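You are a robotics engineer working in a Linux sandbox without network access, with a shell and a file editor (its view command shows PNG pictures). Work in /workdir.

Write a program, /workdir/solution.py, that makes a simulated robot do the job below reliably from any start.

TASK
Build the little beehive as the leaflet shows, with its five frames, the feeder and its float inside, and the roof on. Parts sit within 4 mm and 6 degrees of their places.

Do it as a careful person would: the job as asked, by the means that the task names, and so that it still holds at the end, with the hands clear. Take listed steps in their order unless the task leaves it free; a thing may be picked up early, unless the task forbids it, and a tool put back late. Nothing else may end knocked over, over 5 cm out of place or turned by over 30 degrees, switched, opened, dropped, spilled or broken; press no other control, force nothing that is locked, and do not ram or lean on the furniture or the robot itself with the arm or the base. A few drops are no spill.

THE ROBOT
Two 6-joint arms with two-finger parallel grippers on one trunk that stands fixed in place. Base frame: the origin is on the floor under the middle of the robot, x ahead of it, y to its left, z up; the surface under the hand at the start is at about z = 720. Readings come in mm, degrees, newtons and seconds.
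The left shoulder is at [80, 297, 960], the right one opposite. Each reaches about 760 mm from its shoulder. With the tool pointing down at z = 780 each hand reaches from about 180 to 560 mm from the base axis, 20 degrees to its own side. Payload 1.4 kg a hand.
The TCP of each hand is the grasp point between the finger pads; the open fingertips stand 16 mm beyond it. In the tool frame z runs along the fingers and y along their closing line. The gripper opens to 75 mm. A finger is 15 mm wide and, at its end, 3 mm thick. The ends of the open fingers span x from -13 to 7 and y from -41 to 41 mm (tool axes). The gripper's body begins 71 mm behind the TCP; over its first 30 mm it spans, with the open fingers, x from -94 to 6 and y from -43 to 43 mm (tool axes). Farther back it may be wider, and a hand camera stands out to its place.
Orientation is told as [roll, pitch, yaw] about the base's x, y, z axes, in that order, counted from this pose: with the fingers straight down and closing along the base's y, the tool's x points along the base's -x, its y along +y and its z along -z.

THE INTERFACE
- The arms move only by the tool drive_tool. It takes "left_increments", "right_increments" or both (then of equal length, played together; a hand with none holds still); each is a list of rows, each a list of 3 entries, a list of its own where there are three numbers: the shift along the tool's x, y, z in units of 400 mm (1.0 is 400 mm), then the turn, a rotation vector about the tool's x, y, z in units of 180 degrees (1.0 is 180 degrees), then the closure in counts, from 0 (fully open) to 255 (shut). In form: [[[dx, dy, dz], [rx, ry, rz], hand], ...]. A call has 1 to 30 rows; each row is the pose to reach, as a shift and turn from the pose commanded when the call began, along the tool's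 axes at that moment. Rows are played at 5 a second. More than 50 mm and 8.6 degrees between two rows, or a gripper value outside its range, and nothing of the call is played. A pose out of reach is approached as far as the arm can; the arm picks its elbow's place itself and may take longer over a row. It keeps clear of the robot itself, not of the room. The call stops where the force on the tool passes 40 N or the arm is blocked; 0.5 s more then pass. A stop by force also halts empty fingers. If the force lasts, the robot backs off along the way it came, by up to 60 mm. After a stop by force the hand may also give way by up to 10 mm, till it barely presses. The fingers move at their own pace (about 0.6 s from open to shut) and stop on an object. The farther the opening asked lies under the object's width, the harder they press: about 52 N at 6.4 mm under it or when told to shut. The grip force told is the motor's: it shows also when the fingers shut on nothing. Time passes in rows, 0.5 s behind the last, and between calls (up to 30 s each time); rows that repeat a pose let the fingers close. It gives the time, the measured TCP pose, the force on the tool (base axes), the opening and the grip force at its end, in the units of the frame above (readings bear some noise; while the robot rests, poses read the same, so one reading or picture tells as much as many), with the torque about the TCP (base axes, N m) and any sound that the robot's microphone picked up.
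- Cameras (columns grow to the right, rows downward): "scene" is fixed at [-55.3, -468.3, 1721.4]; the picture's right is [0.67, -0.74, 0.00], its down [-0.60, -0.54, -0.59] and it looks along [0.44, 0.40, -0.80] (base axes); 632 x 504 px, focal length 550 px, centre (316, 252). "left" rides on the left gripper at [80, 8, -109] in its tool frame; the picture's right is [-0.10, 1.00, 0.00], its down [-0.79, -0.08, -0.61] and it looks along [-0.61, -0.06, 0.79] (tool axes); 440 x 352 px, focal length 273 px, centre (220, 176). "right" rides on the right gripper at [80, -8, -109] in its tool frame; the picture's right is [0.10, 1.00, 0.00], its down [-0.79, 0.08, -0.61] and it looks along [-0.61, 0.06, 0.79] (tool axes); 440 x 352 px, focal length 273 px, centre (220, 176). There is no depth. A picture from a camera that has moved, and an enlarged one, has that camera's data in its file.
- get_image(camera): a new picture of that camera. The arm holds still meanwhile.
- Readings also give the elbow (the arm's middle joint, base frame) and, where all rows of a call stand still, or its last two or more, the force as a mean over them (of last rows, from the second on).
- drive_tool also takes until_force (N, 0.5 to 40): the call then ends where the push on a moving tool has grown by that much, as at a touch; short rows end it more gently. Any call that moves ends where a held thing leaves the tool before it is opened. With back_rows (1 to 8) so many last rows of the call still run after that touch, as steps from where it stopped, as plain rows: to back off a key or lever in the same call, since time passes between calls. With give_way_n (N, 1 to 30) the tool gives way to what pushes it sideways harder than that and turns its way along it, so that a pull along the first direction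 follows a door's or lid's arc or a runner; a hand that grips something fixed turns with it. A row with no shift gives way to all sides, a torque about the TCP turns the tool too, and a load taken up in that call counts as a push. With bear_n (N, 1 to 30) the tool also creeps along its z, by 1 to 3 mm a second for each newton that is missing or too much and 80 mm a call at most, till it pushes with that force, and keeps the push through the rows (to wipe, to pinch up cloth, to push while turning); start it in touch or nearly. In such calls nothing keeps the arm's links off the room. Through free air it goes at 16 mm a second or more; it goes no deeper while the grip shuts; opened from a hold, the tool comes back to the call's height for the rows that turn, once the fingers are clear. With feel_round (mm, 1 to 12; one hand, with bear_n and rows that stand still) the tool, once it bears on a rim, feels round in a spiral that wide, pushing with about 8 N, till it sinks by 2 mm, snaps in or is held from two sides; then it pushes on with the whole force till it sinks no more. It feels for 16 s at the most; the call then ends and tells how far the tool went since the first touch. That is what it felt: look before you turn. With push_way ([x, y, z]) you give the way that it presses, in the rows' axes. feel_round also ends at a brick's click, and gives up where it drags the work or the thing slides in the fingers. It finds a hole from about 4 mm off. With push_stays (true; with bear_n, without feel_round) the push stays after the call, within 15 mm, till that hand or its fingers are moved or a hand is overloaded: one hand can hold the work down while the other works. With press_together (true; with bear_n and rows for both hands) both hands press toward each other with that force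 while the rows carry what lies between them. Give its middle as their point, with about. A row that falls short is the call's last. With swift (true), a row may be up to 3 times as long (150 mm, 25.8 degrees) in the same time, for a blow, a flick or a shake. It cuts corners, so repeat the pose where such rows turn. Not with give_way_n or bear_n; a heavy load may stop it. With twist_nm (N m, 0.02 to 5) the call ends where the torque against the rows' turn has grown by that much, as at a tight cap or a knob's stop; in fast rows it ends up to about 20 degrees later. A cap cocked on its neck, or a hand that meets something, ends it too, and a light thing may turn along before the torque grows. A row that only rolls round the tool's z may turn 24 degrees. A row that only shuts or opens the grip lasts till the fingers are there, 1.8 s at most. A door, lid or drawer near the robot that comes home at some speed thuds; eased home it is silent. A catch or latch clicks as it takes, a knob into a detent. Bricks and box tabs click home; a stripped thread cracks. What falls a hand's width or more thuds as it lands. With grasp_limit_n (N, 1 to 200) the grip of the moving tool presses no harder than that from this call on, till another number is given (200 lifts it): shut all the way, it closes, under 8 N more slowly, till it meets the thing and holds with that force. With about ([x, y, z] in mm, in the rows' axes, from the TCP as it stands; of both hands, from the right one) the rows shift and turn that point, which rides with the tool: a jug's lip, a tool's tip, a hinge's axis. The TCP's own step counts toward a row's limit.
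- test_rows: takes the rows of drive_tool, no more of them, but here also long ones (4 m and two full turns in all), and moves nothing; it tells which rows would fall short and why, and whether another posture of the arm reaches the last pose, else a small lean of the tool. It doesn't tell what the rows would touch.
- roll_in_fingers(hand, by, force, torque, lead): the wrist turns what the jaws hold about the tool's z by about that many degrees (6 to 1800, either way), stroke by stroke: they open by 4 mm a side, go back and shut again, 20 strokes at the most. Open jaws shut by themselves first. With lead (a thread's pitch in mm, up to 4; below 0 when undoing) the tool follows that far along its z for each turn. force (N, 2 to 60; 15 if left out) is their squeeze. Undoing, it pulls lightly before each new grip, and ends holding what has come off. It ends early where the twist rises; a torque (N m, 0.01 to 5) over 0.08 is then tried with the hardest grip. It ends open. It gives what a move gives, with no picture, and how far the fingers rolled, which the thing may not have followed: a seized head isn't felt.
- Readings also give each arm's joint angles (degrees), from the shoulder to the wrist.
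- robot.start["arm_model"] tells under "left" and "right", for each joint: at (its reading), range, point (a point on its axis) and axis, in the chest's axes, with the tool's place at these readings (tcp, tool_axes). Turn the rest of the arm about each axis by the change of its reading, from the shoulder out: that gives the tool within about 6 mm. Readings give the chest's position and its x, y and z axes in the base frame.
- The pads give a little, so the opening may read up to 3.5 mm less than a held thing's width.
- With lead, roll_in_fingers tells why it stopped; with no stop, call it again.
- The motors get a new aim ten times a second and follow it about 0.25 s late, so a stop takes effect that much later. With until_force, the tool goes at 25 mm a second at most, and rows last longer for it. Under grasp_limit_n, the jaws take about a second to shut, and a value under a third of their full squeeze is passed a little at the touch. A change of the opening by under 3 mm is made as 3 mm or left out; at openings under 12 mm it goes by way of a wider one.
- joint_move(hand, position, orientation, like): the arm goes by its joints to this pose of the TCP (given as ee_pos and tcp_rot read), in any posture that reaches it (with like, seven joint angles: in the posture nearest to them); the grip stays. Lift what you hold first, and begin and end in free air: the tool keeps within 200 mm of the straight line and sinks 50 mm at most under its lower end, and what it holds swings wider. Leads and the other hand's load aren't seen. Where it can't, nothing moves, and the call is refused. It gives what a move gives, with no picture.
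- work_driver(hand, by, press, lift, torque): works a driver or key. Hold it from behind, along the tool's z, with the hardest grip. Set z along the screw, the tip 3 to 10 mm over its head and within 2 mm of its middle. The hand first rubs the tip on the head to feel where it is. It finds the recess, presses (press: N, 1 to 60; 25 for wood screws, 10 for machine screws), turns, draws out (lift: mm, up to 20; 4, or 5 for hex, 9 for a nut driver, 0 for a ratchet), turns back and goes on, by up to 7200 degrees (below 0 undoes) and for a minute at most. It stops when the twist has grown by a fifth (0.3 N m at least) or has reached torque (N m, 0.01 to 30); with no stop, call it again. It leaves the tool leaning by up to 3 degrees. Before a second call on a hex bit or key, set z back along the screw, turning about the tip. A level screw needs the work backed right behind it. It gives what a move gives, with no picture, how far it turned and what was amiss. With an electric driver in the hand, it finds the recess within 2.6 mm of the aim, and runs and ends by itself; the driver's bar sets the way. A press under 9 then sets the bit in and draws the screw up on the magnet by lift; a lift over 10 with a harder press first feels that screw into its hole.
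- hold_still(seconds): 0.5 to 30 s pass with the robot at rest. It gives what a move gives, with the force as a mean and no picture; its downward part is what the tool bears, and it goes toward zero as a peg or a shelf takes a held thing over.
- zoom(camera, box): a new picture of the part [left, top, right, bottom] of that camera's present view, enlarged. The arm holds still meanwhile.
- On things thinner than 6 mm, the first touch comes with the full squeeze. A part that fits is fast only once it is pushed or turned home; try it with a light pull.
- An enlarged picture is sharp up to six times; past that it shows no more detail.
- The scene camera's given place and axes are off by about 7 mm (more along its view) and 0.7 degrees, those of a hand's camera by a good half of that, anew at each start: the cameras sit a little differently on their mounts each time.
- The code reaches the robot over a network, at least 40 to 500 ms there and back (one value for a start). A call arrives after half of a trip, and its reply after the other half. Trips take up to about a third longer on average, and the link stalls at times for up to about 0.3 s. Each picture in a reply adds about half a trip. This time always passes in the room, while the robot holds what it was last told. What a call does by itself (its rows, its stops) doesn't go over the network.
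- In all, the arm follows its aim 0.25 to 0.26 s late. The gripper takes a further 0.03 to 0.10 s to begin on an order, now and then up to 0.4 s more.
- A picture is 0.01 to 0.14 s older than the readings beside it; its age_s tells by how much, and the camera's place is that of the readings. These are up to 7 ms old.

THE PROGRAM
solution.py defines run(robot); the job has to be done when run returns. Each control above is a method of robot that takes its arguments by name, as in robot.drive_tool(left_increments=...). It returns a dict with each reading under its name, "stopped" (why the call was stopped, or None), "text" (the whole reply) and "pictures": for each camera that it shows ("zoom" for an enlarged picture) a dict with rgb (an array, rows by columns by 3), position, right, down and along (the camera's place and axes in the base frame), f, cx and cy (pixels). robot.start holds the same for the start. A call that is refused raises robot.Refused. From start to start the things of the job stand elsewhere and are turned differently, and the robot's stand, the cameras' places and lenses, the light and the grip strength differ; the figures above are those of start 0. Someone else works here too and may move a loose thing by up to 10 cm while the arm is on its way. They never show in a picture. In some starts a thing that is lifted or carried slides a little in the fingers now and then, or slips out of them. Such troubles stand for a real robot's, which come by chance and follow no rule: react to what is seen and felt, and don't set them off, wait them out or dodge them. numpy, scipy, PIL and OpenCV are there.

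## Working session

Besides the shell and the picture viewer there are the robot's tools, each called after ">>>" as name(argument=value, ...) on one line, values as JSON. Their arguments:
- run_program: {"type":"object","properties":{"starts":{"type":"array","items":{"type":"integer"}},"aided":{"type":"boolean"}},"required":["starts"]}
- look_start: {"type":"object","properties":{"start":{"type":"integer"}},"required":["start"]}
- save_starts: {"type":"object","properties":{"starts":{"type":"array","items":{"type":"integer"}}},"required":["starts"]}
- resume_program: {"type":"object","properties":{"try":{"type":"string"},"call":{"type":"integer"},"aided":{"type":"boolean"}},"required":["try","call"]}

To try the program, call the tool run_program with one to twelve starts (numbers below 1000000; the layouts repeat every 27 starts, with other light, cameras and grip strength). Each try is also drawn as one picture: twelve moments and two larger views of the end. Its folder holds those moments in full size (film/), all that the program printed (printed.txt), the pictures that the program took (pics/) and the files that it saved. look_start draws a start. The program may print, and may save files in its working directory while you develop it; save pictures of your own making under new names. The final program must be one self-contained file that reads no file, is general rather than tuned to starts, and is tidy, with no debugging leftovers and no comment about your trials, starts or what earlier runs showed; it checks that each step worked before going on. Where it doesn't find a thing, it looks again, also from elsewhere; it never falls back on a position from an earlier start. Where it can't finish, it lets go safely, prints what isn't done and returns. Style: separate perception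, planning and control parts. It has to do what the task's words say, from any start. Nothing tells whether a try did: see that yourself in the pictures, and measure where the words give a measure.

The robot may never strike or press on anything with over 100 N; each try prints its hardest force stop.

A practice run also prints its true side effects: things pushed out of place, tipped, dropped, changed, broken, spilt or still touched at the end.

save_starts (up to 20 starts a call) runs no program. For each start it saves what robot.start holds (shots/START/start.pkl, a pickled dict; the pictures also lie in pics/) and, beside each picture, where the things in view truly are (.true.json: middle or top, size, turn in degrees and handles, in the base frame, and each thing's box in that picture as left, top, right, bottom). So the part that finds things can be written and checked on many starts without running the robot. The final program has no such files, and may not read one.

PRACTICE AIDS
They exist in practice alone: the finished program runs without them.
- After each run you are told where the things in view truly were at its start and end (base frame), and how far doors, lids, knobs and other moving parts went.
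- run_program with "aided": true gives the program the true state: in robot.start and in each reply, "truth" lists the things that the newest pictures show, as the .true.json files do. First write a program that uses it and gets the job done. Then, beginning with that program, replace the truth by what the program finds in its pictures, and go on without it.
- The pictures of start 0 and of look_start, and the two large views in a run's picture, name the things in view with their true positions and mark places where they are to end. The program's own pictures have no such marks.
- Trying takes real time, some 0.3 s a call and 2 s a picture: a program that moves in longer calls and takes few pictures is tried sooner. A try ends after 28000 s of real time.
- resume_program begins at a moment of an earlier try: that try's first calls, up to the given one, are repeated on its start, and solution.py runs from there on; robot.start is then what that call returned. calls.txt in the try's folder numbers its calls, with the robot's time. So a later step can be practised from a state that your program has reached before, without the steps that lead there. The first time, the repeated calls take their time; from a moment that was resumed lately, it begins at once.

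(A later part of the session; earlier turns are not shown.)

```bash
cd /workdir; cat src/m6_plan.py src/m7_steps.py
```

```text
from m5_search import *

# ======================================================================================
# Planning 1: ways and viewpoints that are within reach and clear of everything
# ======================================================================================


def surface_points(shape, spacing):
    points, (shape, T) = [], shape.boxed(np.eye(4))
    for low, high in zip(shape.low, shape.high):
        grid = np.array(list(itertools.product(*(np.linspace(a, b, int(np.ceil((b - a) / spacing)) + 1) for a, b in zip(low, high)))))
        points.append(grid[((grid == low) | (grid == high)).any(1)])
    return moved(T, np.concatenate(points))


FINGER_POINTS = {sign: surface_points(shape, 12) for sign, shape in FINGERS.items()}
PALM_POINTS = surface_points(PALM, 18)
LINK_POINTS = {k: surface_points(LINKS[k], 30) for k in (2, 3)}
SKIN = {shape: surface_points(shape, 9) for shape in SHAPES.values()}


def hand_points(opening):
    return np.concatenate([PALM_POINTS] + [FINGER_POINTS[sign] + [0, sign * opening / 2, 0] for sign in (-1, 1)])


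def clearance(points, shapes, most=40.0):
    """Least distance of the points from the shapes, up to most."""
    low, high = points.min(0), points.max(0)
    for shape, T in shapes:
        corners = moved(T, shape.corners)
        reach = max(most, 0)
        if (corners.min(0) < high + reach).all() and (corners.max(0) > low - reach).all():
            local = (points - T[:3, 3]) @ T[:3, :3]
            near = local[((local > shape.bounds[0] - reach) & (local < shape.bounds[1] + reach)).all(1)]
            if len(near):
                most = min(most, shape.distance(near).min())
    return most


def joint_way(side, start, goal):
    """Tool poses on the straight way in joint space, without the start."""
    a, b = joint_angles(side, start), joint_angles(side, goal)
    count = int(np.ceil(max(np.abs(b - a).max() / 4, gap(start, goal)[0] / 25, 1)))
    return [tool_at(side, a + (b - a) * k / count) for k in range(1, count)] + [goal]


def highest(arm, tool, height):
    """The tool raised straight up to this height, as far as the arm reaches."""
    rises = np.arange(10, height - tool[2, 3] + 10, 10)
    return lifted(tool, max(itertools.takewhile(lambda rise: arm.slack(lifted(tool, rise)) > 2, rises), default=0))


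def tucked(side, pan, roll=0.0):
    """The hand high and near the shoulder."""
    return tool_at(side, [pan, -5, 80, 75, 0, roll])


PARKED = {"left": tucked("left", 70), "right": tucked("right", -70)}
TABLE_TOP = (Shape([((-500, 1500), (-1500, 1500), (0, TABLE), "table")], []), np.eye(4))
UNSEEN = Shape([((-500, 1500), (-1500, 1500), (0, TABLE + 150), "table"), ((520, 1500), (-1500, 1500), (0, TABLE + 320), "table")], [])


def surroundings(belief):
    """The fixed things that the belief doesn't hold; the leaflet can't stand where a small part lies."""
    rack = belief.things["runner rack"]
    if rack.lost:
        return TRUNK[1:] + [(UNSEEN, np.eye(4))]
    small = [thing for thing in belief.known() if thing.name in SMALL and thing.parent is None]
    behind = max([0] + [thing.corners[:, 0].max() + 10 - rack.pose[0, 3] - BACKDROP.low[0, 0] for thing in small])
    return TRUNK[1:] + [(BACKDROP, rack.pose @ shift(behind))]


class Space:
    """What one arm, with its opening and a load in a grasp, has to keep clear of."""

    ARM_GAP = 42.0  # the robot lets its arms come no nearer to each other than about this

    def __init__(self, belief, side, opening, load=None, grasp=None, ignore=()):
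        self.side, self.arm = side, belief.arms[side]
        carried = [] if load is None else belief.family(load)
        self.fixed = [TABLE_TOP] + surroundings(belief)
        self.fixed += [(thing.shape, thing.pose) for thing in belief.known() if thing not in carried and thing not in ignore]
        self.other_arm = [part for arm in belief.arms.values() if arm is not self.arm for part in arm.shapes()]
        self.bare_hand = hand_points(opening)
        self.hand = np.concatenate([self.bare_hand] + [moved(inv(load.pose @ grasp) @ thing.pose, SKIN[thing.shape]) for thing in carried])

    def points(self, tool):
        links = link_poses(shift(*SHOULDER[self.side]), joint_angles(self.side, tool))
        return np.concatenate([moved(tool, self.hand)] + [moved(links[k], local) for k, local in LINK_POINTS.items()])

    def room(self, tool, most=40.0):
        points = self.points(tool)
        room = min(clearance(points, self.fixed, most), clearance(points, self.other_arm, most + self.ARM_GAP) - self.ARM_GAP)
        if clearance(points[:len(self.hand)], TRUNK) < 40:  # the robot guards its trunk by where it reads its hand to be
            room = min(room, clearance(moved(self.arm.command_for(tool), self.bare_hand), TRUNK, most + 4) - 4)
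        return room

    def alone(self):
        """The same space, once the other arm has made way."""
        self.other_arm = []
        return self

    def _is_clear(self, way, margin):
        """Whether the way keeps a margin, which may be small only straight above its two ends."""
        along = np.r_[0, np.cumsum([np.linalg.norm((b - a)[:2, 3]) + 2 * gap(a, b)[1] for a, b in zip(way, way[1:])])]
        needed = np.minimum(self.room(way[0], 5) + 0.15 * along, self.room(way[-1], 5) + 0.15 * (along[-1] - along))
        order = np.argsort(np.abs(along - along[-1] / 2))
        return all(self.room(way[k], margin + 1) > min(needed[k] - 1.5, margin) for k in order)

    def _tucked_near(self, tool):
        pan, *_, roll = joint_angles(self.side, tool)
        return tucked(self.side, max(pan, -55) if self.side == "left" else min(pan, 55), roll)

    def _detours(self, start, goal, persistent):
        """Poses to pass through, and the margin to keep: the plainest first, and in the end some at random."""
        for height, tucks in ((0, 0), (900, 0), (940, 0), (990, 0), (990, 1), (990, 2), (990, 3), (0, 1), (0, 3)):
            up, down = highest(self.arm, start, height), highest(self.arm, goal, height)
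            yield [up] + [self._tucked_near(T) for bit, T in ((1, up), (2, down)) if tucks & bit] + [down], 16
        up, down = highest(self.arm, start, 990), highest(self.arm, goal, 990)
        ends = joint_angles(self.side, np.array([up, down]))
        for pan, rest in ((1, 0), (0, 1), (0.5, 0), (0.5, 1), (1, 0.4)):
            yield [up, tool_at(self.side, ends[0] + (ends[1] - ends[0]) * np.r_[pan, [rest] * 5]), down], 16
        chance = np.random.default_rng(0)
        for _ in range(150 * persistent):
            up, down = (highest(self.arm, T, T[2, 3] + chance.uniform(0, 150)) for T in (start, goal))
            ends = joint_angles(self.side, np.array([up, down]))
            via = chance.dirichlet((1, 1)) @ ends + chance.normal((0, -10, -5, 0, 0, 0), 18)
            yield [up, tool_at(self.side, np.clip(via, JOINT_LOW + 8, JOINT_HIGH - 8)), down], 9

    def route(self, start, goal, persistent=False):
        """Tool poses from the start to the goal, or None."""
        for stops, margin in self._detours(start, goal, persistent):
            way = [start] + between(start, stops[0], 20, 5)
            way += [T for a, b in zip(stops, stops[1:]) for T in joint_way(self.side, a, b)] + between(stops[-1], goal, 20, 5)
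            if (slack(joint_angles(self.side, np.array(stops[1:-1]).reshape(-1, 4, 4))) > 0).all() and self._is_clear(way, margin):
                return way[1:]
        return None


def viewpoints(belief, side, target, distance, elevation, bearing=None):
    """Tool poses from which the hand camera sees the target past the fingers, the best suited first."""
    arm = belief.arms[side]
    toward = target - SHOULDER[side]
    yaw, lean, tilt, far = (g.ravel() for g in np.meshgrid(np.arctan2(toward[1], toward[0]) / DEG + np.arange(-105, 106, 15),
                                                           np.arange(-40, 61, 10), np.arange(-45, 46, 15), distance * np.array([0.8, 1, 1.2, 1.45])))
    tools = turn("z", yaw) @ turn("x", tilt) @ turn("y", -lean) @ DOWN
    rays = (tools @ arm.mount)[:, :3, :3] @ (np.array([0, -0.3, 1]) / np.hypot(0.3, 1))
    cameras = target - rays * far[:, None]
    tools[:, :3, 3] = cameras - (tools @ arm.mount)[:, :3, 3]
    room = arm.slack(tools)
    cost = np.abs(np.arcsin(-rays[:, 2]) / DEG - elevation) + 40 * np.abs(np.log(far / distance)) + 0.05 * np.abs(tilt) - 0.3 * np.minimum(room, 20)
    if bearing is not None:
        cost += 0.5 * np.abs((np.arctan2(rays[:, 1], rays[:, 0]) / DEG - bearing + 180) % 360 - 180)
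    in_sight = cast(TRUNK, target, -rays)[1] < 0
    # With the wrist close above the shoulder, the readings tell too little about the arm's posture.
    unfolded = np.linalg.norm((tools @ [-HAND_OFFSET, 0, -HAND, 1])[:, :2] - SHOULDER[side][:2], axis=1) > 70
    good = (room > 6) & in_sight & unfolded & (tools[:, 2, 3] > TABLE + 190)
    return tools[good][np.argsort(cost[good])]


def arm_shapes(side, tool, opening):
    """What an arm takes up at this tool pose."""
    links = link_poses(shift(*SHOULDER[side]), joint_angles(side, tool))
    return hand_shapes(tool, opening) + [(shape, links[k]) for k, shape in LINKS.items()]


class Stage:
    """A part in a hand at the poses where it matters most, as the other hand's camera would see it."""

    IN_FINGERS = spread((3, 0.3, 3), (0.3, 4, 0.3))

    def __init__(self, belief, side, thing, grasp, poses, opening):
        still = [(other.shape, other.pose) for other in belief.known() if thing not in other.line] + TRUNK
        self.shape, self.grasp, self.poses = thing.shape, grasp, poses
        self.scenes = [still + [(thing.shape, pose)] + arm_shapes(side, pose @ grasp, opening) for pose in poses]
        self.middle = np.mean([moved(pose, thing.shape.middle) for pose in poses], axis=0)

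    def vagueness(self, eye):
        """How unsure (mm) the part's corners stay when it is seen from this point."""
        every = max(1, len(self.shape.points) // 150)
        points, along = self.shape.points[::every], self.shape.along[::every]
        corners = np.concatenate([adjoint(shift(*-corner) @ self.grasp)[:3] for corner in self.shape.corners])
        total = 0.0
        for pose, shapes in zip(self.poses, self.scenes):
            rays = moved(pose, points) - eye
            across = np.cross(rays @ pose[:3, :3], along) / np.linalg.norm(rays, axis=1)[:, None]
            rows = np.c_[across, np.cross(points, across)][cast(shapes, eye, rays)[0] > 0.996] @ adjoint(self.grasp)
            cov = np.linalg.inv(np.diag(self.IN_FINGERS ** -2.0) + 0.3 * every * rows.T @ rows)
            total += np.sqrt(((corners @ cov) * corners).sum(1).max())
        return total / len(self.poses)
from m6_plan import *

# ======================================================================================
# Planning 2: the leaflet's steps, and which hand takes a part how
# ======================================================================================


class Grips:
    """Ways to hold a thing, as tool poses in its axes, each with a cost in degrees of slack.

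    With a skew the open hand comes in rolled and turned by that much, and the thing yields as the fingers shut.
    With slant the hand comes and leaves along its fingers, else from straight above.
    A spot marks the middle of the fingertips; with shallow, their lowest corner. Room is what the open hand must leave around it.
    """

    def __init__(self, width, opening, spots, offsets=(0,), yaws=(0, 180), leans=(-20, -10, 0, 8, 16, 24, 32, 40),
                 rolls=(0,), turns=(0,), slant=False, shallow=False, room=1.2):
        self.width, self.opening, self.shut, self.slant, self.room = width, opening, width - 1.4, slant, room
        self.held, self.open, self.costs = [], [], []
        for spot, offset, yaw, lean, roll, twist in itertools.product(spots, offsets, yaws, leans, rolls, turns):
            place = spot @ shift(offset, 0, shallow * 6.5 * abs(np.sin(lean * DEG))) @ turn("z", yaw)
            tool = turn("y", -lean) @ DOWN @ shift(0, 0, -16)
            self.held.append(place @ tool)
            self.open.append(place @ turn("z", twist) @ turn("x", roll) @ tool)
            self.costs.append(0.06 * abs(offset) + 0.05 * abs(lean) + 0.4 * abs(roll) + 0.2 * abs(twist))
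        self.held, self.open, self.costs = np.array(self.held), np.array(self.open), np.array(self.costs)

    def back(self, tool, distance):
        return tool @ shift(0, 0, -distance) if self.slant else lifted(tool, distance)


class Step:
    """A part, its place in the hive's axes, and its way in.

    The part comes down from stroke above its entry, where it is let go. Rims are the heights above the entry
    at which it meets a narrow opening, each with how exactly it must stand there; guides are the parts that make up
    that opening, and leeway (along the hive's x and y) is how much of their offset the part can make up for.
    Loose marks the hive's axes along which the guides can creep. A part that ends farther from its place than within is set in again.
    """

    def __init__(self, name, grips, place, stroke, rims, guides=(), leeway=(0, 0), entry=None, spins=(0, 180), within=3.3, loose=(0, 0, 0)):
        self.name, self.grips, self.place, self.stroke, self.rims = name, grips, place, stroke, rims
        self.guides, self.leeway, self.loose = guides, np.array(leeway), np.array(loose)
        self.entry, self.spins, self.within = place if entry is None else entry, turn("z", spins), within

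    def fitting(self):
        """For each spin and grip: whether the hand has room in the hive as built so far."""
        built = [(SHAPES["floor"], np.eye(4))] + [(SHAPES[KIND[step.name]], step.place) for step in STEPS[:STEPS.index(self)]]
        hand = hand_points(self.grips.shut)
        return np.array([[clearance(moved(self.entry @ spin @ tool, hand), built, 2) > -0.8 for tool in self.grips.held] for spin in self.spins])


def leaflet():
    across, back = turn("z", 90), turn("z", 180)
    end_wall = Grips(10, 28, [shift(0, 0, 95)], (0, -20, 20))
    long_wall = Grips(10, 28, [shift(0, 0, 96)], (0, -25, 25, -50, 50))
    steps = [Step(f"end wall {k + 1}", end_wall, shift(x, 0, FLOOR_TOP) @ across, 125, [(WALL_HEIGHT, 1)])
             for k, x in enumerate((END_WALL_X, -END_WALL_X))]
    steps += [Step("back wall", long_wall, shift(0, LONG_WALL_Y, FLOOR_TOP), 125, [(WALL_HEIGHT, 1)], spins=[0], within=2.0),
              Step("front wall", long_wall, shift(0, -LONG_WALL_Y, FLOOR_TOP) @ back, 125, [(WALL_HEIGHT, 1)], spins=[0], within=2.0)]
    # There is no room for a finger between block and wall, so the block goes in leaning and rights itself.
    steps += [Step("entrance block", Grips(12, 32, [shift(0, 0, 21)], (0, -15, 15), leans=range(-32, 33, 8)), shift(0, -88.4, FLOOR_TOP),
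                   25, [(6, 0.6)], entry=shift(0, -87.2, 26.8) @ turn("x", 26))]
    # A finger has hardly room between runner and wall, so the runner is let go just above its seat.
    runner, drop = Grips(3.8, 20, [shift(0, 0, 24)], (0, -30, 30), leans=(-16, -8, 0, 8, 16, 24, 32)), 2.5
    for k, (wall, y) in enumerate((("back wall", LONG_WALL_Y - SLOT_Y), ("front wall", SLOT_Y - LONG_WALL_Y))):
        place = shift(0, y, FLOOR_TOP + SLOT_BOTTOM)
        steps += [Step(f"runner {k + 1}", runner, place, 45, [(LEDGE_TOP - SLOT_BOTTOM - drop, 1)], [wall], (0.3, 0), lifted(place, drop))]
    hung = FLOOR_TOP + SLOT_BOTTOM + NOTCH_BOTTOM - LUG_BOTTOM
    hanging = {"stroke": 114, "rims": [(FLOOR_TOP + LEDGE_TOP - hung, 2), (10, 1)],
               "guides": ["runner 1", "runner 2"], "leeway": (0.3, 0), "loose": (1, 0, 0)}
    frame = Grips(14, 26, [shift(0, 0, 83)], (0, -15, 15))
    steps += [Step(f"frame {k + 1}", frame, shift(30 * k - 75, 0, hung) @ across, **hanging) for k in range(5)]
    steps += [Step("feeder", Grips(22, 34, [shift(0, 0, 80)], (0, -15, 15)), shift(75, 0, hung) @ across, **hanging)]
    # The fingers don't fit into the feeder, so the float is let go with its foot just inside the mouth.
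    stick = Grips(12, 32, [shift(0, 0, 6.5)], (0, -20, 20), leans=range(-32, 33, 8), shallow=True)
    steps += [Step("float", stick, shift(75, 0, hung + 4.6) @ across, 28, [], ["feeder"], (0.5, 2), shift(75, 0, hung + 90.6) @ across)]
    battens = [shift(x, 0, 16) @ across for x in (-50, 50)]
    steps += [Step("crown board", Grips(13.6, 34, battens, (0, -20, 20, -40, 40)), shift(0, 0, POST_TOP - 5), 20, [(5, 1)], within=2.2),
              Step("cork", Grips(34, 50, [shift(0, 0, 15.5)], yaws=range(0, 360, 30), leans=range(-24, 33, 8)), shift(0, 0, POST_TOP - 4.2),
                   40, [(10, 1)], ["crown board"], spins=range(0, 360, 90), within=2.8, loose=(1, 1, 0)),
              Step("roof", Grips(18, 38, [shift(0, 0, 54)]), shift(0, 0, 112.5), 52, [(23, 1.5)], ["crown board"])]
    return steps


STEPS = leaflet()
STEP = {step.name: step for step in STEPS}
ORDER = STEPS[:-3] + STEPS[7:]  # what hangs in the hive is checked again before the crown board covers it
HOVER, LEAST_SLACK = 40.0, 2.0
SWAY = 45.0  # the hand needs room this far along a leaning part's axis, at the same height, to push the part upright

# Where the shut fingertips stand beside a runner's teeth, and the gap that they leave to them.
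BESIDE_RUNNER, RUNNER_GAP = Grips(0, 0, [shift(0, y, 24) for y in (-10, 10)], (0, -30, 30), leans=range(-16, 33, 8)), 4.0


def tight_grips(z, offsets):
    """Grips for a thin part that stands close to something: the fingers open little, and at the last their backs graze it."""
    return [Grips(12, 20, [shift(0, 0, z)], offsets, leans=range(-30, 41, 10), rolls=(0, -6, 6, -12, 12, -18, 18),
                  slant=True, shallow=True, room=room) for room in (1.5, 0, -1.5)]


# Grips that need only bring a part to a better spot on the bench, the roomiest first.
ROUGH_GRIPS = {
    "entrance block": [Grips(12, 38, [shift(0, 0, 16)], (0, -28, 28), leans=range(-30, 31, 15),
                             rolls=(0, -12, 12, -24, 24), turns=(0, -25, 25), slant=True), *tight_grips(22, (0, -14, 14, -28, 28))],
    "float": [Grips(12, 34, [shift(0, 0, 6.5)], (0, -20, 20, -38, 38), leans=range(-30, 31, 15),
                    rolls=(0, -10, 10, -18, 18), turns=(0, -25, 25), slant=True), *tight_grips(5, (0, -20, 20, -38, 38))],
    "cork": [Grips(34, 48, [shift(0, 0, 14)], yaws=range(0, 360, 15), leans=range(-32, 41, 8), rolls=(0, -10, 10), slant=True)],
    "crown board": [Grips(13.6, 30, [shift(x, 0, z) @ turn("z", 90) for x in (-50, 50) for z in (17, 21)], (0, -45, 45), leans=(0, 20, 35),
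                          rolls=(0, -13, 13, -26, 26), turns=(0, -15, 15))],
    "roof": [Grips(18, 38, [shift(0, 0, z) for z in (55, 59)], leans=(0, 20, 35), rolls=(0, -10, 10, -20, 20), turns=(0, -15, 15))],
}


def turning_grips(width, x, z, roll, yaws=(0, 180), turns=(0, -25, 25)):
    """Grips near the edge of a toppled part that stays on top; the hand leans one way to take it, the other way to set it down."""
    return Grips(width, width + 22, [shift(x, 0, z)], yaws=yaws, leans=range(-55, 56, 5), rolls=(0, -roll, roll), turns=turns,
                 slant=True, shallow=True)


TURNING_GRIPS = {
    SHAPES["cork leaning"]: turning_grips(34, 0, 12.5, 12),
    SHAPES["cork on its side"]: turning_grips(34, 3.5, 11, 12),
    SHAPES["cork upside down"]: turning_grips(24, 0, 15, 8, range(0, 360, 30), [0]),
    SHAPES["entrance block on end"]: turning_grips(12, 2, 58, 12),
    SHAPES["entrance block upside down"]: turning_grips(12, 22, 13, 20),
    SHAPES["entrance block on its side"]: turning_grips(30, 24, 4.5, 6),
}


def slack_over(arm, tools, rise):
    """The slack that an arm has both at these tool poses and so far above them."""
    return np.minimum(arm.slack(tools), arm.slack(lifted(tools, rise)))


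def slack_at(arm, entries, grasps, stroke, up=UP):
    """The slack that an arm has both at a part's entry and at the start of its stroke, which runs along this axis of the part."""
    return np.minimum(arm.slack(entries @ grasps), arm.slack(entries @ shift(*stroke * up) @ grasps))


def ease(slack):
    """How easy a move is; slack beyond a dozen degrees adds little."""
    return np.minimum(slack, 12 + 0.2 * (slack - 12))


def grasps_at_hand(belief, thing, grips, gone=()):
    """For each hand that reaches the thing as it lies: which of the grips it can take, their slack and their cost."""
    for side, arm in belief.arms.items():
        tools = thing.pose @ grips.open
        slack = np.minimum(arm.slack(tools), arm.slack(grips.back(tools, HOVER)))
        cramped = thing.parent is not None and arm.slack(lifted(tools, thing.shape.bounds[1, 2] + 15)) < LEAST_SLACK
        space = Space(belief, side, grips.opening, ignore=gone).alone()
        ranked = [k for k in np.argsort(grips.costs - ease(slack)) if slack[k] > LEAST_SLACK]
        clear = (k for k in ranked if all(space.room(grips.back(tools[k], distance), 3) > grips.room for distance in (0, HOVER, HOVER / 2)))
        free = list(itertools.islice(clear, 200))
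        if free:
            yield side, np.array(free), slack[free], (grips.costs + 2.0 * cramped)[free]


def rough_grips(belief, thing, gone=()):
    """Those sets of a part's rough grips of which a hand can take any."""
    return (grips for grips in ROUGH_GRIPS[thing.name] if any(grasps_at_hand(belief, thing, grips, gone)))


class Transfer:
    """A hand, its grip of a part, how it steps aside in lifting, which target it goes to, and the tool's way there."""

    def __init__(self, side, grips, grip, sidestep, target, way):
        self.side, self.grips, self.grip, self.sidestep, self.target, self.way = side, grips, grip, sidestep, target, way
        self.open, self.held = grips.open[grip], grips.held[grip]


def sidestep_for(belief, thing):
    """The least shift that takes a part, raised a little, out from under the platform."""
    skin = moved(lifted(thing.pose, 10), SKIN[thing.shape])
    others = [(other.shape, other.pose) for other in belief.known() if other is not thing]
    for far, bearing in itertools.product((0, 20, 40, 60, 85), (0, 45, -45, 90, -90)):
        offset = far * np.array([np.cos(bearing * DEG), np.sin(bearing * DEG), 0])
        if clearance(skin + offset + [0, 0, 90], TRUNK, 12) > 10 and (not far or clearance(skin + offset, others, 8) > 6):
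            return shift(*offset)
    return np.eye(4)


def way_off(tool):
    """How the opened fingers are drawn off a part."""
    back = tool @ shift(0, 0, -10)
    return back, lifted(back, HOVER - 10)


def has_room(belief, side, thing, grips, goal, sway):
    """Whether the hand fits where it lets a part go, if only just in the hive, and can leave."""
    tight = Space(belief, side, grips.shut, ignore=belief.family(thing)).alone()
    wide = Space(belief, side, grips.opening, ignore=belief.family(thing) + belief.family(belief.things["floor"])).alone()
    return all(tight.room(tool, 3) > -1.3 and all(wide.room(T, 6) > 4 for T in (lifted(tool, 5), *way_off(tool)))
               for tool in [goal] + [shift(*sway) @ goal] * bool(np.abs(sway).max() > 5))


def plan_transfer(belief, thing, grips, targets, target_costs, stroke, failed, suits=lambda target: True, up=UP):
    """The easiest way to bring a thing down onto one of these poses (base frame) that suits, unlike the failed ways; or None."""
    options = []
    for side, free, slack, costs in grasps_at_hand(belief, thing, grips):
        for plan in failed:
            costs = costs + [6.0 * (plan.side == side and gap(plan.open, grips.open[grip])[1] < 13) for grip in free]
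        both = np.minimum(slack, slack_at(belief.arms[side], targets[:, None], grips.held[free], stroke, up))
        merit = np.where(both > LEAST_SLACK, ease(both) - costs - target_costs[:, None], -np.inf)
        options += [(merit[target, k], side, free[k], target) for target in range(len(targets))
                    for k in np.argsort(-merit[target])[:max(3, 200 // len(targets))] if merit[target, k] > -np.inf]
    sidestep = sidestep_for(belief, thing)
    for _, side, grip, target in sorted(options, key=lambda option: -option[0])[:500]:
        start, goal = thing.pose @ grips.open[grip], targets[target] @ grips.held[grip]
        raised, hover = sidestep @ grips.back(start, HOVER), targets[target] @ shift(*stroke * up) @ grips.held[grip]
        sway = SWAY * targets[target, :2, :3] @ up
        if belief.arms[side].slack(raised) > 0 and has_room(belief, side, thing, grips, goal, sway) and suits(target):
            way = Space(belief, side, grips.width, thing, grips.held[grip]).alone().route(raised, hover)
            if way is not None:
                return Transfer(side, grips, grip, sidestep, target, [start, raised] + way + [goal])
    return None
```

```bash
cd /workdir; cat src/ma_scout.py src/mb_handle.py
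```

```text
from m9_hand import *

# ======================================================================================
# Control 2: moving the cameras, to find things and to learn the arms' errors
# ======================================================================================


def other_side(side):
    return SIDES[side == "left"]


def bearing_from(side, target):
    return np.arctan2(*(target - SHOULDER[side])[1::-1]) / DEG


class Scout:
    # Spots (x, y) of the bench that the left hand searches; the right hand takes their mirror images.
    LOOKOUTS = ((420, 350), (430, 680), (400, 60), (240, 400), (240, 80), (520, 200))

    def __init__(self, belief, eyes, hands):
        self.belief, self.eyes, self.hands = belief, eyes, hands
        self.elbow_room = Space.ARM_GAP + 17

    def park(self, side):
        if self.hands[side].load is None and gap(self.hands[side].pose, PARKED[side])[0] > 30:
            self.hands[side].travel(PARKED[side])

    def _go_to_first(self, side, tools, keep_off=()):
        """Takes a hand to the first of these poses that is well clear, also of some more shapes; tells whether there was one."""
        hand = self.hands[side]
        space, tries = hand.space(), 0
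        for tool in tools:
            points = space.points(tool)
            clear = clearance(points, space.fixed, 30) >= 30 and clearance(points, keep_off, self.elbow_room) >= self.elbow_room
            if tries < 12 and clear and space.room(tool) > 17:
                if tool is hand.pose:
                    return True
                tries += 1
                if space.route(hand.pose, tool):
                    with contextlib.suppress(Blocked):
                        hand.travel(tool)
                        return True
        return False

    def turn_to(self, side, target, distance, elevation, bearing=None):
        """Points a hand's camera at a place; tells whether it could."""
        return self._go_to_first(side, viewpoints(self.belief, side, target, distance, elevation, bearing)[:150])

    def search(self, camera, wanted, around=None):
        """Takes a picture, corrects the belief by it, and searches it for those of the wanted things that are lost."""
        picture = self.eyes.take(camera, around)
        self.eyes.explain([picture])
        for thing in wanted:
            if thing.lost:
                self.eyes.find(picture, thing)

    def confirm(self, thing, side=None, elevation=60, aside=0):
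        """Looks at a thing from near by; a loose thing that doesn't show there is lost again."""
        side = side or SIDES[int(thing.middle[1] < 0)]
        distance = 300 if thing.name in SMALL else 380
        if self.turn_to(side, thing.middle, distance, elevation - 15 * thing.fallen, bearing_from(side, thing.middle) + aside):
            picture = self.eyes.take(side)
            if self.belief.family(thing) == [self.belief.things["floor"]]:
                self.eyes.settle_front(picture, thing)
            if self.eyes.explain([picture], [thing]).denies(self.belief.family(thing)):
                self.belief.lose(thing)
                self.eyes.find(picture, thing)
            if thing.fallen and not thing.lost:  # only an enlarged picture tells which way up it lies
                picture = self.eyes.take(side, surrounds(thing, 25))
                self.belief.lose(thing)
                thing.fallen = not self.eyes.find(picture, thing)

    def locate(self, wanted):
        """Searches for lost things: with the fixed camera, then with the hands' cameras from ever other places."""
        unsure = [thing for thing in wanted if thing.lost]
        free = [side for side in SIDES if self.hands[side].load is None]
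        for side in free:
            self.park(side)
        views = [("scene", None, 0)] + [(side, np.array([x, y * (1 if side == "left" else -1), TABLE + 20.0]), aside)
                                        for aside in (0, 60, -60) for x, y in self.LOOKOUTS for side in free]
        for camera, spot, aside in views:
            if spot is None or self.turn_to(camera, spot, 400, 62, bearing_from(camera, spot) + aside):
                self.search(camera, unsure)
            for thing in list(unsure):
                if not thing.lost:
                    self.confirm(thing, None if len(free) == 2 else free[0])
                    if not thing.lost:
                        unsure.remove(thing)
            if not unsure:
                return
        raise Lost("can't find: " + ", ".join(thing.name for thing in unsure))

    def survey(self):
        """Finds everything, then looks from more sides till both arms' errors are well known."""
        things = self.belief.things
        for stage in STAGES:
            self.locate([things[name] for name in stage])
        for side, rack in (("left", "wall rack"), ("right", "frame rack")):
            self.park(other_side(side))
            for name, elevation, aside in (("floor", 70, 60), (rack, 50, -50), ("floor", 45, -30)):
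                self.confirm(things[name], side, elevation, aside)
        self.park("right")
        self.eyes.measure_platform()

    def watch(self, side, stage, keep_off):
        """Sets a hand where its camera best sees a part go in, out of the way of these shapes; else parks it."""
        hand = self.hands[side]
        hand.grip(75)
        tools = viewpoints(self.belief, side, stage.middle, 400, 35)
        for corner in HAND_CORNERS[::3]:
            places = (tools @ np.r_[corner, 1])[:, :3]
            apart = [shape.distance(moved(inv(T), places)) for shape, T in keep_off + hand.space().other_arm]
            tools = tools[np.min(apart, axis=0) > self.elbow_room]
        tools = list(tools[::max(1, len(tools) // 160)])
        ratings = [stage.vagueness((tool @ hand.model.mount)[:3, 3]) for tool in tools]
        uv, depth = self.eyes.picture_from(side, self.eyes.lenses[side]).project(stage.middle)
        if 300 < depth < 560 and np.abs(uv - (220, 100)).max() < 65:
            tools, ratings = tools + [hand.pose], ratings + [0.8 * stage.vagueness(hand.model.camera.pose[:3, 3])]
        if self._go_to_first(side, [tools[k] for k in np.argsort(ratings)], keep_off):
            log("watch", side, "%.2f best %.2f scene %.2f" % (stage.vagueness(hand.model.camera.pose[:3, 3]), min(ratings), stage.vagueness(self.belief.cameras["scene"].pose[:3, 3])))
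            return True
        self.park(side)
        return False
from ma_scout import *

# ======================================================================================
# Control 3: handling a part. One hand works while the other one's camera watches.
# ======================================================================================


class Moved(Trouble):
    """A thing isn't where it was when the plan was made."""


class Missed(Trouble):
    """The fingers haven't found a thing where it was believed to be."""


class Jammed(Trouble):
    """The load has caught on something."""


class Berth:
    """Where a load is let go. Entry gives that pose as the belief now has it; base is the thing that takes the load.

    Stroke and rims are as in a step. A load that doesn't rest there goes the last of its way by itself.
    """

    def __init__(self, base, entry, stroke, rims=(), rests=True):
        self.base, self.entry, self.stroke, self.rims, self.rests = base, entry, stroke, rims, rests

    def above(self, height):
        return self.entry() @ shift(0, 0, height)

    def heights(self, thing):
        """How far the thing's corners are above where they will be at the entry."""
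        return (thing.corners - moved(self.entry(), thing.shape.corners))[:, 2]


class Handler:
    def __init__(self, belief, eyes, scout):
        self.belief, self.eyes, self.scout = belief, eyes, scout
        self.watcher = None

    # ---- looking

    def pictures(self, hand, thing, thorough=False):
        """Pictures of a thing from the working hand and from aside."""
        cameras = [self.watcher] * bool(self.watcher) + ["scene"] * (thorough or thing.name in SMALL or not self.watcher)
        return [self.eyes.take(hand.side)] + [self.eyes.take(camera, surrounds(thing, 35)) for camera in cameras]

    def look(self, hand, berth, unrest=0.0, thorough=False):
        """Looks at the load and its berth, each of which may have moved by this share of a slip or a nudge."""
        shaky = [thing for thing in (hand.load, berth.base) if thing is not None and thing.name not in RACKS]
        for thing in shaky:
            self.eyes.loosen(thing, unrest)
        return self.eyes.explain(self.pictures(hand, hand.load, thorough), shaky)

    def seek(self, hand, root, picture):
        """Finds a thing that has been moved on the bench."""
        log("NOTE seek", root.name)
        self.belief.lose(root)
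        if not self.eyes.find(picture, root):
            self.watcher, root.fallen = None, root.name in SMALL
            hand.rise(120)
            self.scout.locate([root])

    def shows_or_seek(self, hand, root, picture):
        """Seeks a loose thing that is missing in a picture; tells whether the picture says anything of it."""
        fit = self.eyes.explain([picture], [root])
        if fit.denies(self.belief.family(root)):
            self.seek(hand, root, picture)
        return fit.seen(self.belief.family(root))[1] >= 10

    def sight(self, hand, thing):
        """Makes sure that a thing is still where it was, by the other cameras if it is hidden from the hand's own."""
        root, before, tool, other = thing.line[-1], thing.pose, hand.pose, other_side(hand.side)
        if root.name in RACKS:
            self.eyes.look(hand.side)
            return
        self.eyes.loosen(root, 0.25)
        if not (self.shows_or_seek(hand, root, self.eyes.take(hand.side))
                or self.shows_or_seek(hand, root, self.eyes.take("scene", surrounds(root, 110)))):
            log("NOTE hidden", root.name)
            if self.scout.turn_to(other, root.middle, 380, 35):
                self.shows_or_seek(hand, root, self.eyes.take(other))
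            self.clear_for(hand.side, ())
        if (np.array(gap(before, thing.pose)) > (15, 8)).any():
            raise Moved(f"the {root.name} has been moved")
        if gap(tool, hand.pose)[0] > 15:
            raise Trouble(f"the {root.name} didn't show where the {hand.side} hand was to take it")

    # ---- sharing the room

    def clear_for(self, side, keep_off, stage=None):
        """Gets the other hand out of the way of these shapes, to watch the stage if there is one."""
        other, self.watcher = other_side(side), None
        for last_try in (False, True):
            try:
                if stage is None:
                    self.scout.park(other)
                elif self.scout.watch(other, stage, keep_off):
                    self.watcher = other
                return
            except NoWay:
                if last_try:
                    raise
                self.scout.park(side)

    def travel(self, hand, goal):
        """Goes by a clear way; the other hand leaves if it is what bars the way."""
        try:
            hand.travel(goal)
        except NoWay:
            self.clear_for(hand.side, ())
            hand.travel(goal)

    # ---- taking

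    def reach(self, hand, thing, tool, grips):
        """Brings the open fingers around a thing; the tool's pose is given in the thing's axes."""
        hand.grip(grips.opening)
        self.travel(hand, grips.back(thing.pose @ tool, HOVER))
        self.sight(hand, thing)
        hand.move((grips.back(thing.pose @ tool, 25), hand.SLOW))
        hand.learn(0.6)
        for _ in range(3):
            goal = thing.pose @ tool
            hand.move((grips.back(goal, 7), hand.SLOW), (goal, hand.CREEP))
            off = np.array(gap(hand.pose, goal))
            if (off < (7, 4)).all():
                hand.learn(0.5)
            self.eyes.look(hand.side)
            off = np.array(gap(hand.pose, thing.pose @ tool))
            log("reach", thing.name, tw(inv(thing.pose @ tool) @ hand.pose))
            if (off < (1.7, 1.5)).all():
                return
        if (off > (4.5, 4)).any():
            raise Missed(f"the {hand.side} hand can't get at the {thing.name}")

    def grasp(self, hand, thing, tool, grips):
        self.reach(hand, thing, tool, grips)
        hand.grip(0)
        if not -3.6 < hand.opening - grips.width < 2.5:
            hand.grip(grips.opening)
            raise Missed(f"the fingers didn't shut on the {thing.name}")

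    def take(self, hand, thing, plan):
        """Grips a thing and lifts it clear."""
        self.grasp(hand, thing, plan.open, plan.grips)
        self.belief.attach(thing, hand.model)
        hand.load, hand.hold = thing, hand.opening
        pads, skew = plan.held @ shift(0, 0, 10), gap(plan.open, plan.held)[1]
        self.belief.loosen(thing, spread(np.array([0.7, 1.5, 0.7]) + skew / 8, np.array([1, 0.7, 1]) + skew / 4), pads)
        self.belief.observe(thing, hand.model, inv(plan.held), spread((np.inf, 0.3, np.inf), (0.4, np.inf, 0.3)), pads)
        low, high = plan.grips.back(hand.pose, 10), plan.grips.back(hand.pose, HOVER)
        hand.move((low, hand.CREEP), (plan.sidestep @ low, hand.SLOW), (plan.sidestep @ high, hand.SLOW), jolt=0.1)
        self.eyes.look(hand.side, [thing])
        log("in hand", hand.opening, tw(inv(plan.held) @ inv(thing.local)))

    def let_go(self, hand, parent, leeway, aside=np.eye(4)):
        """Opens the fingers by this much and draws them off, stepping aside if one of them has no room to open."""
        thing, hand.load = hand.load, None
        self.belief.attach(thing, parent)
        start = aside @ hand.pose
        hand.grip(hand.hold + leeway, *zip((start, *way_off(start)), (hand.CREEP, hand.CREEP, hand.SLOW)))
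        hand.learn(0.8)

    # ---- setting down

    def align(self, hand, berth, height, tolerance, height_tolerance=2.2):
        """Brings the load straight above its entry, always coming from above so that the joints' friction acts alike."""
        thing = hand.load
        foot = thing.shape.corners[::2] if thing.shape.bounds[1, 2] > 100 else thing.shape.corners
        for share in (0.6, 0.45, 0.35, 0.35, 0.35):
            if not hand.lower(lifted(berth.entry(), height) @ inv(thing.local)):
                raise Jammed(f"the {thing.name} has caught on something")
            hand.learn(share)
            self.look(hand, berth)
            goal = lifted(berth.entry(), height)
            off = moved(thing.pose, foot) - moved(goal, foot)
            log("align", tw(inv(goal) @ thing.pose), "%.2f" % self.belief.doubt(thing, berth.base))
            if np.abs(off[:, :2] @ goal[:2, :2]).max() < tolerance and np.abs(off[:, 2]).max() < height_tolerance:
                return

    def pass_rim(self, hand, berth, rim, tolerance):
        """Gets the load past a narrow opening: straight if it will go, else by feeling round."""
        thing = hand.load
        for feel in (False, True, True):
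            self.align(hand, berth, rim + 3, tolerance)
            hand.move((lifted(berth.entry(), max(rim - 7, -0.5)) @ inv(thing.local), hand.CREEP), jolt=0.1)
            self.look(hand, berth, 0.1)
            log("pushed", tw(inv(berth.entry()) @ thing.pose))
            if feel and berth.heights(thing).max() >= rim - 2.8:
                hand.bear(5, feel=3)
                self.look(hand, berth, 0.1)
                log("felt", tw(inv(berth.entry()) @ thing.pose))
            if berth.heights(thing).max() < rim - 2.8:
                return
        raise Jammed(f"the {thing.name} won't go in")

    def seat(self, hand, berth):
        """Sets the load down on its seat, pressing only if it doesn't get there by itself."""
        thing = hand.load
        if berth.heights(thing).min() > 12:
            self.align(hand, berth, 4, 1.0)
        hand.move((lifted(berth.entry(), -1.5) @ inv(thing.local), hand.CREEP), jolt=0.1)
        for force in (5, 9, 14, 0):
            self.look(hand, berth, 0.1)
            log("down", tw(inv(berth.entry()) @ thing.pose))
            if berth.heights(thing).mean() < 2:
                return
            if force:
                hand.bear(force, feel=3 if force > 5 else None)
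        raise Jammed(f"the {thing.name} won't go home")

    def hover(self, hand, berth):
        """Holds the load still above its entry and makes sure of where both are."""
        thing = hand.load
        for _ in range(3):
            tools = np.array([berth.above(berth.stroke), berth.entry()]) @ inv(thing.local)
            if hand.model.slack(tools).min() < 0:
                raise NoWay(f"the {hand.side} hand can't reach the {thing.name}'s place as it holds it")
            self.travel(hand, tools[0])
            hand.move((tools[0] @ thing.local @ shift(0, 0, -4) @ inv(thing.local), hand.CREEP))
            hand.learn(0.6)
            fit = self.look(hand, berth, 0.25, thorough=True)
            if berth.base is not None and berth.base.name not in RACKS and fit.denies(self.belief.family(berth.base)):
                self.seek(hand, berth.base, fit.pictures[0])
            if gap(thing.pose, berth.above(berth.stroke))[0] < 20:
                return
        raise Trouble(f"the {thing.name}'s place keeps moving")

    def set_down(self, hand, berth):
        """Brings the load to where it can be let go."""
        thing = hand.load
        for last_try in (False, False, True):
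            self.hover(hand, berth)
            try:
                for rim, tolerance in berth.rims:
                    self.pass_rim(hand, berth, rim, tolerance)
                if berth.rests:
                    self.seat(hand, berth)
                elif not berth.rims:
                    self.align(hand, berth, 0, 1.0, 1.6)
                return
            except (Jammed, Blocked) as trouble:
                hand.rise(berth.stroke - berth.heights(thing).mean())
                if isinstance(trouble, Blocked):
                    self.clear_for(hand.side, ())
                if last_try:
                    raise
                print(trouble)

    def stand(self, thing, pose, doubt):
        """The thing stands on the bench at about this pose."""
        self.belief.put(thing, None, on_table(*pose[:2, 3], yaw_of(pose)), doubt * self.eyes.NUDGE + self.eyes.LEVEL)

    def set_on_bench(self, hand, spot, leeway):
        thing = hand.load
        self.travel(hand, lifted(spot, HOVER) @ inv(thing.local))
        self.eyes.look(hand.side, [thing])
        hand.move((lifted(spot, 6) @ inv(thing.local), hand.SLOW))
        hand.learn(0.7)
        hand.move((lifted(spot, 6) @ inv(thing.local), hand.SLOW), (lifted(spot, -2) @ inv(thing.local), hand.CREEP), jolt=0.1)
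        self.let_go(hand, None, leeway)
        self.stand(thing, thing.pose, 0.4)
        self.sight(hand, thing)

    def lay_down(self, hand):
        """Lowers the load onto whatever is under it, and lets it go."""
        hand.move((lifted(hand.pose, TABLE - 3 - hand.load.corners[:, 2].min()), hand.SLOW), until_force=8)
        self.let_go(hand, None, 14)

    # ---- finding a part that has left the fingers

    def refind(self, hand, thing, guesses, dark=False):
        """Finds a part at one of these guesses, looking from elsewhere if need be.

        If the first guess lies in the dark, pictures can't refine it, and it will do that the part shows at none of the others.
        """
        near = guesses[0][1] if guesses[0][0] is None else guesses[0][0].pose @ guesses[0][1]
        middle = moved(near, thing.shape.middle)
        for elevation, aside in ((None, 0), (80, 0), (55, 60), (55, -60)):
            if elevation is not None:
                self.belief.put(thing, *guesses[0])
                self.clear_for(hand.side, ())
                hand.grip(75)
                self.scout.turn_to(hand.side, middle, 300, elevation, bearing_from(hand.side, middle) + aside)
            shows, nowhere_else = self.eyes.choose(self.pictures(hand, thing, thorough=True), thing, guesses)
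            if dark and (gap(thing.pose, near)[0] < 12 if shows else nowhere_else and elevation is not None):
                return self.belief.put(thing, *guesses[0])
            if shows:
                return
        if thing.name not in LOOSE:
            self.belief.lose(thing)
            raise Lost(f"can't find the {thing.name}")
        self.belief.lose(thing, fallen=thing.name in SMALL)
        self.scout.locate([thing])
```

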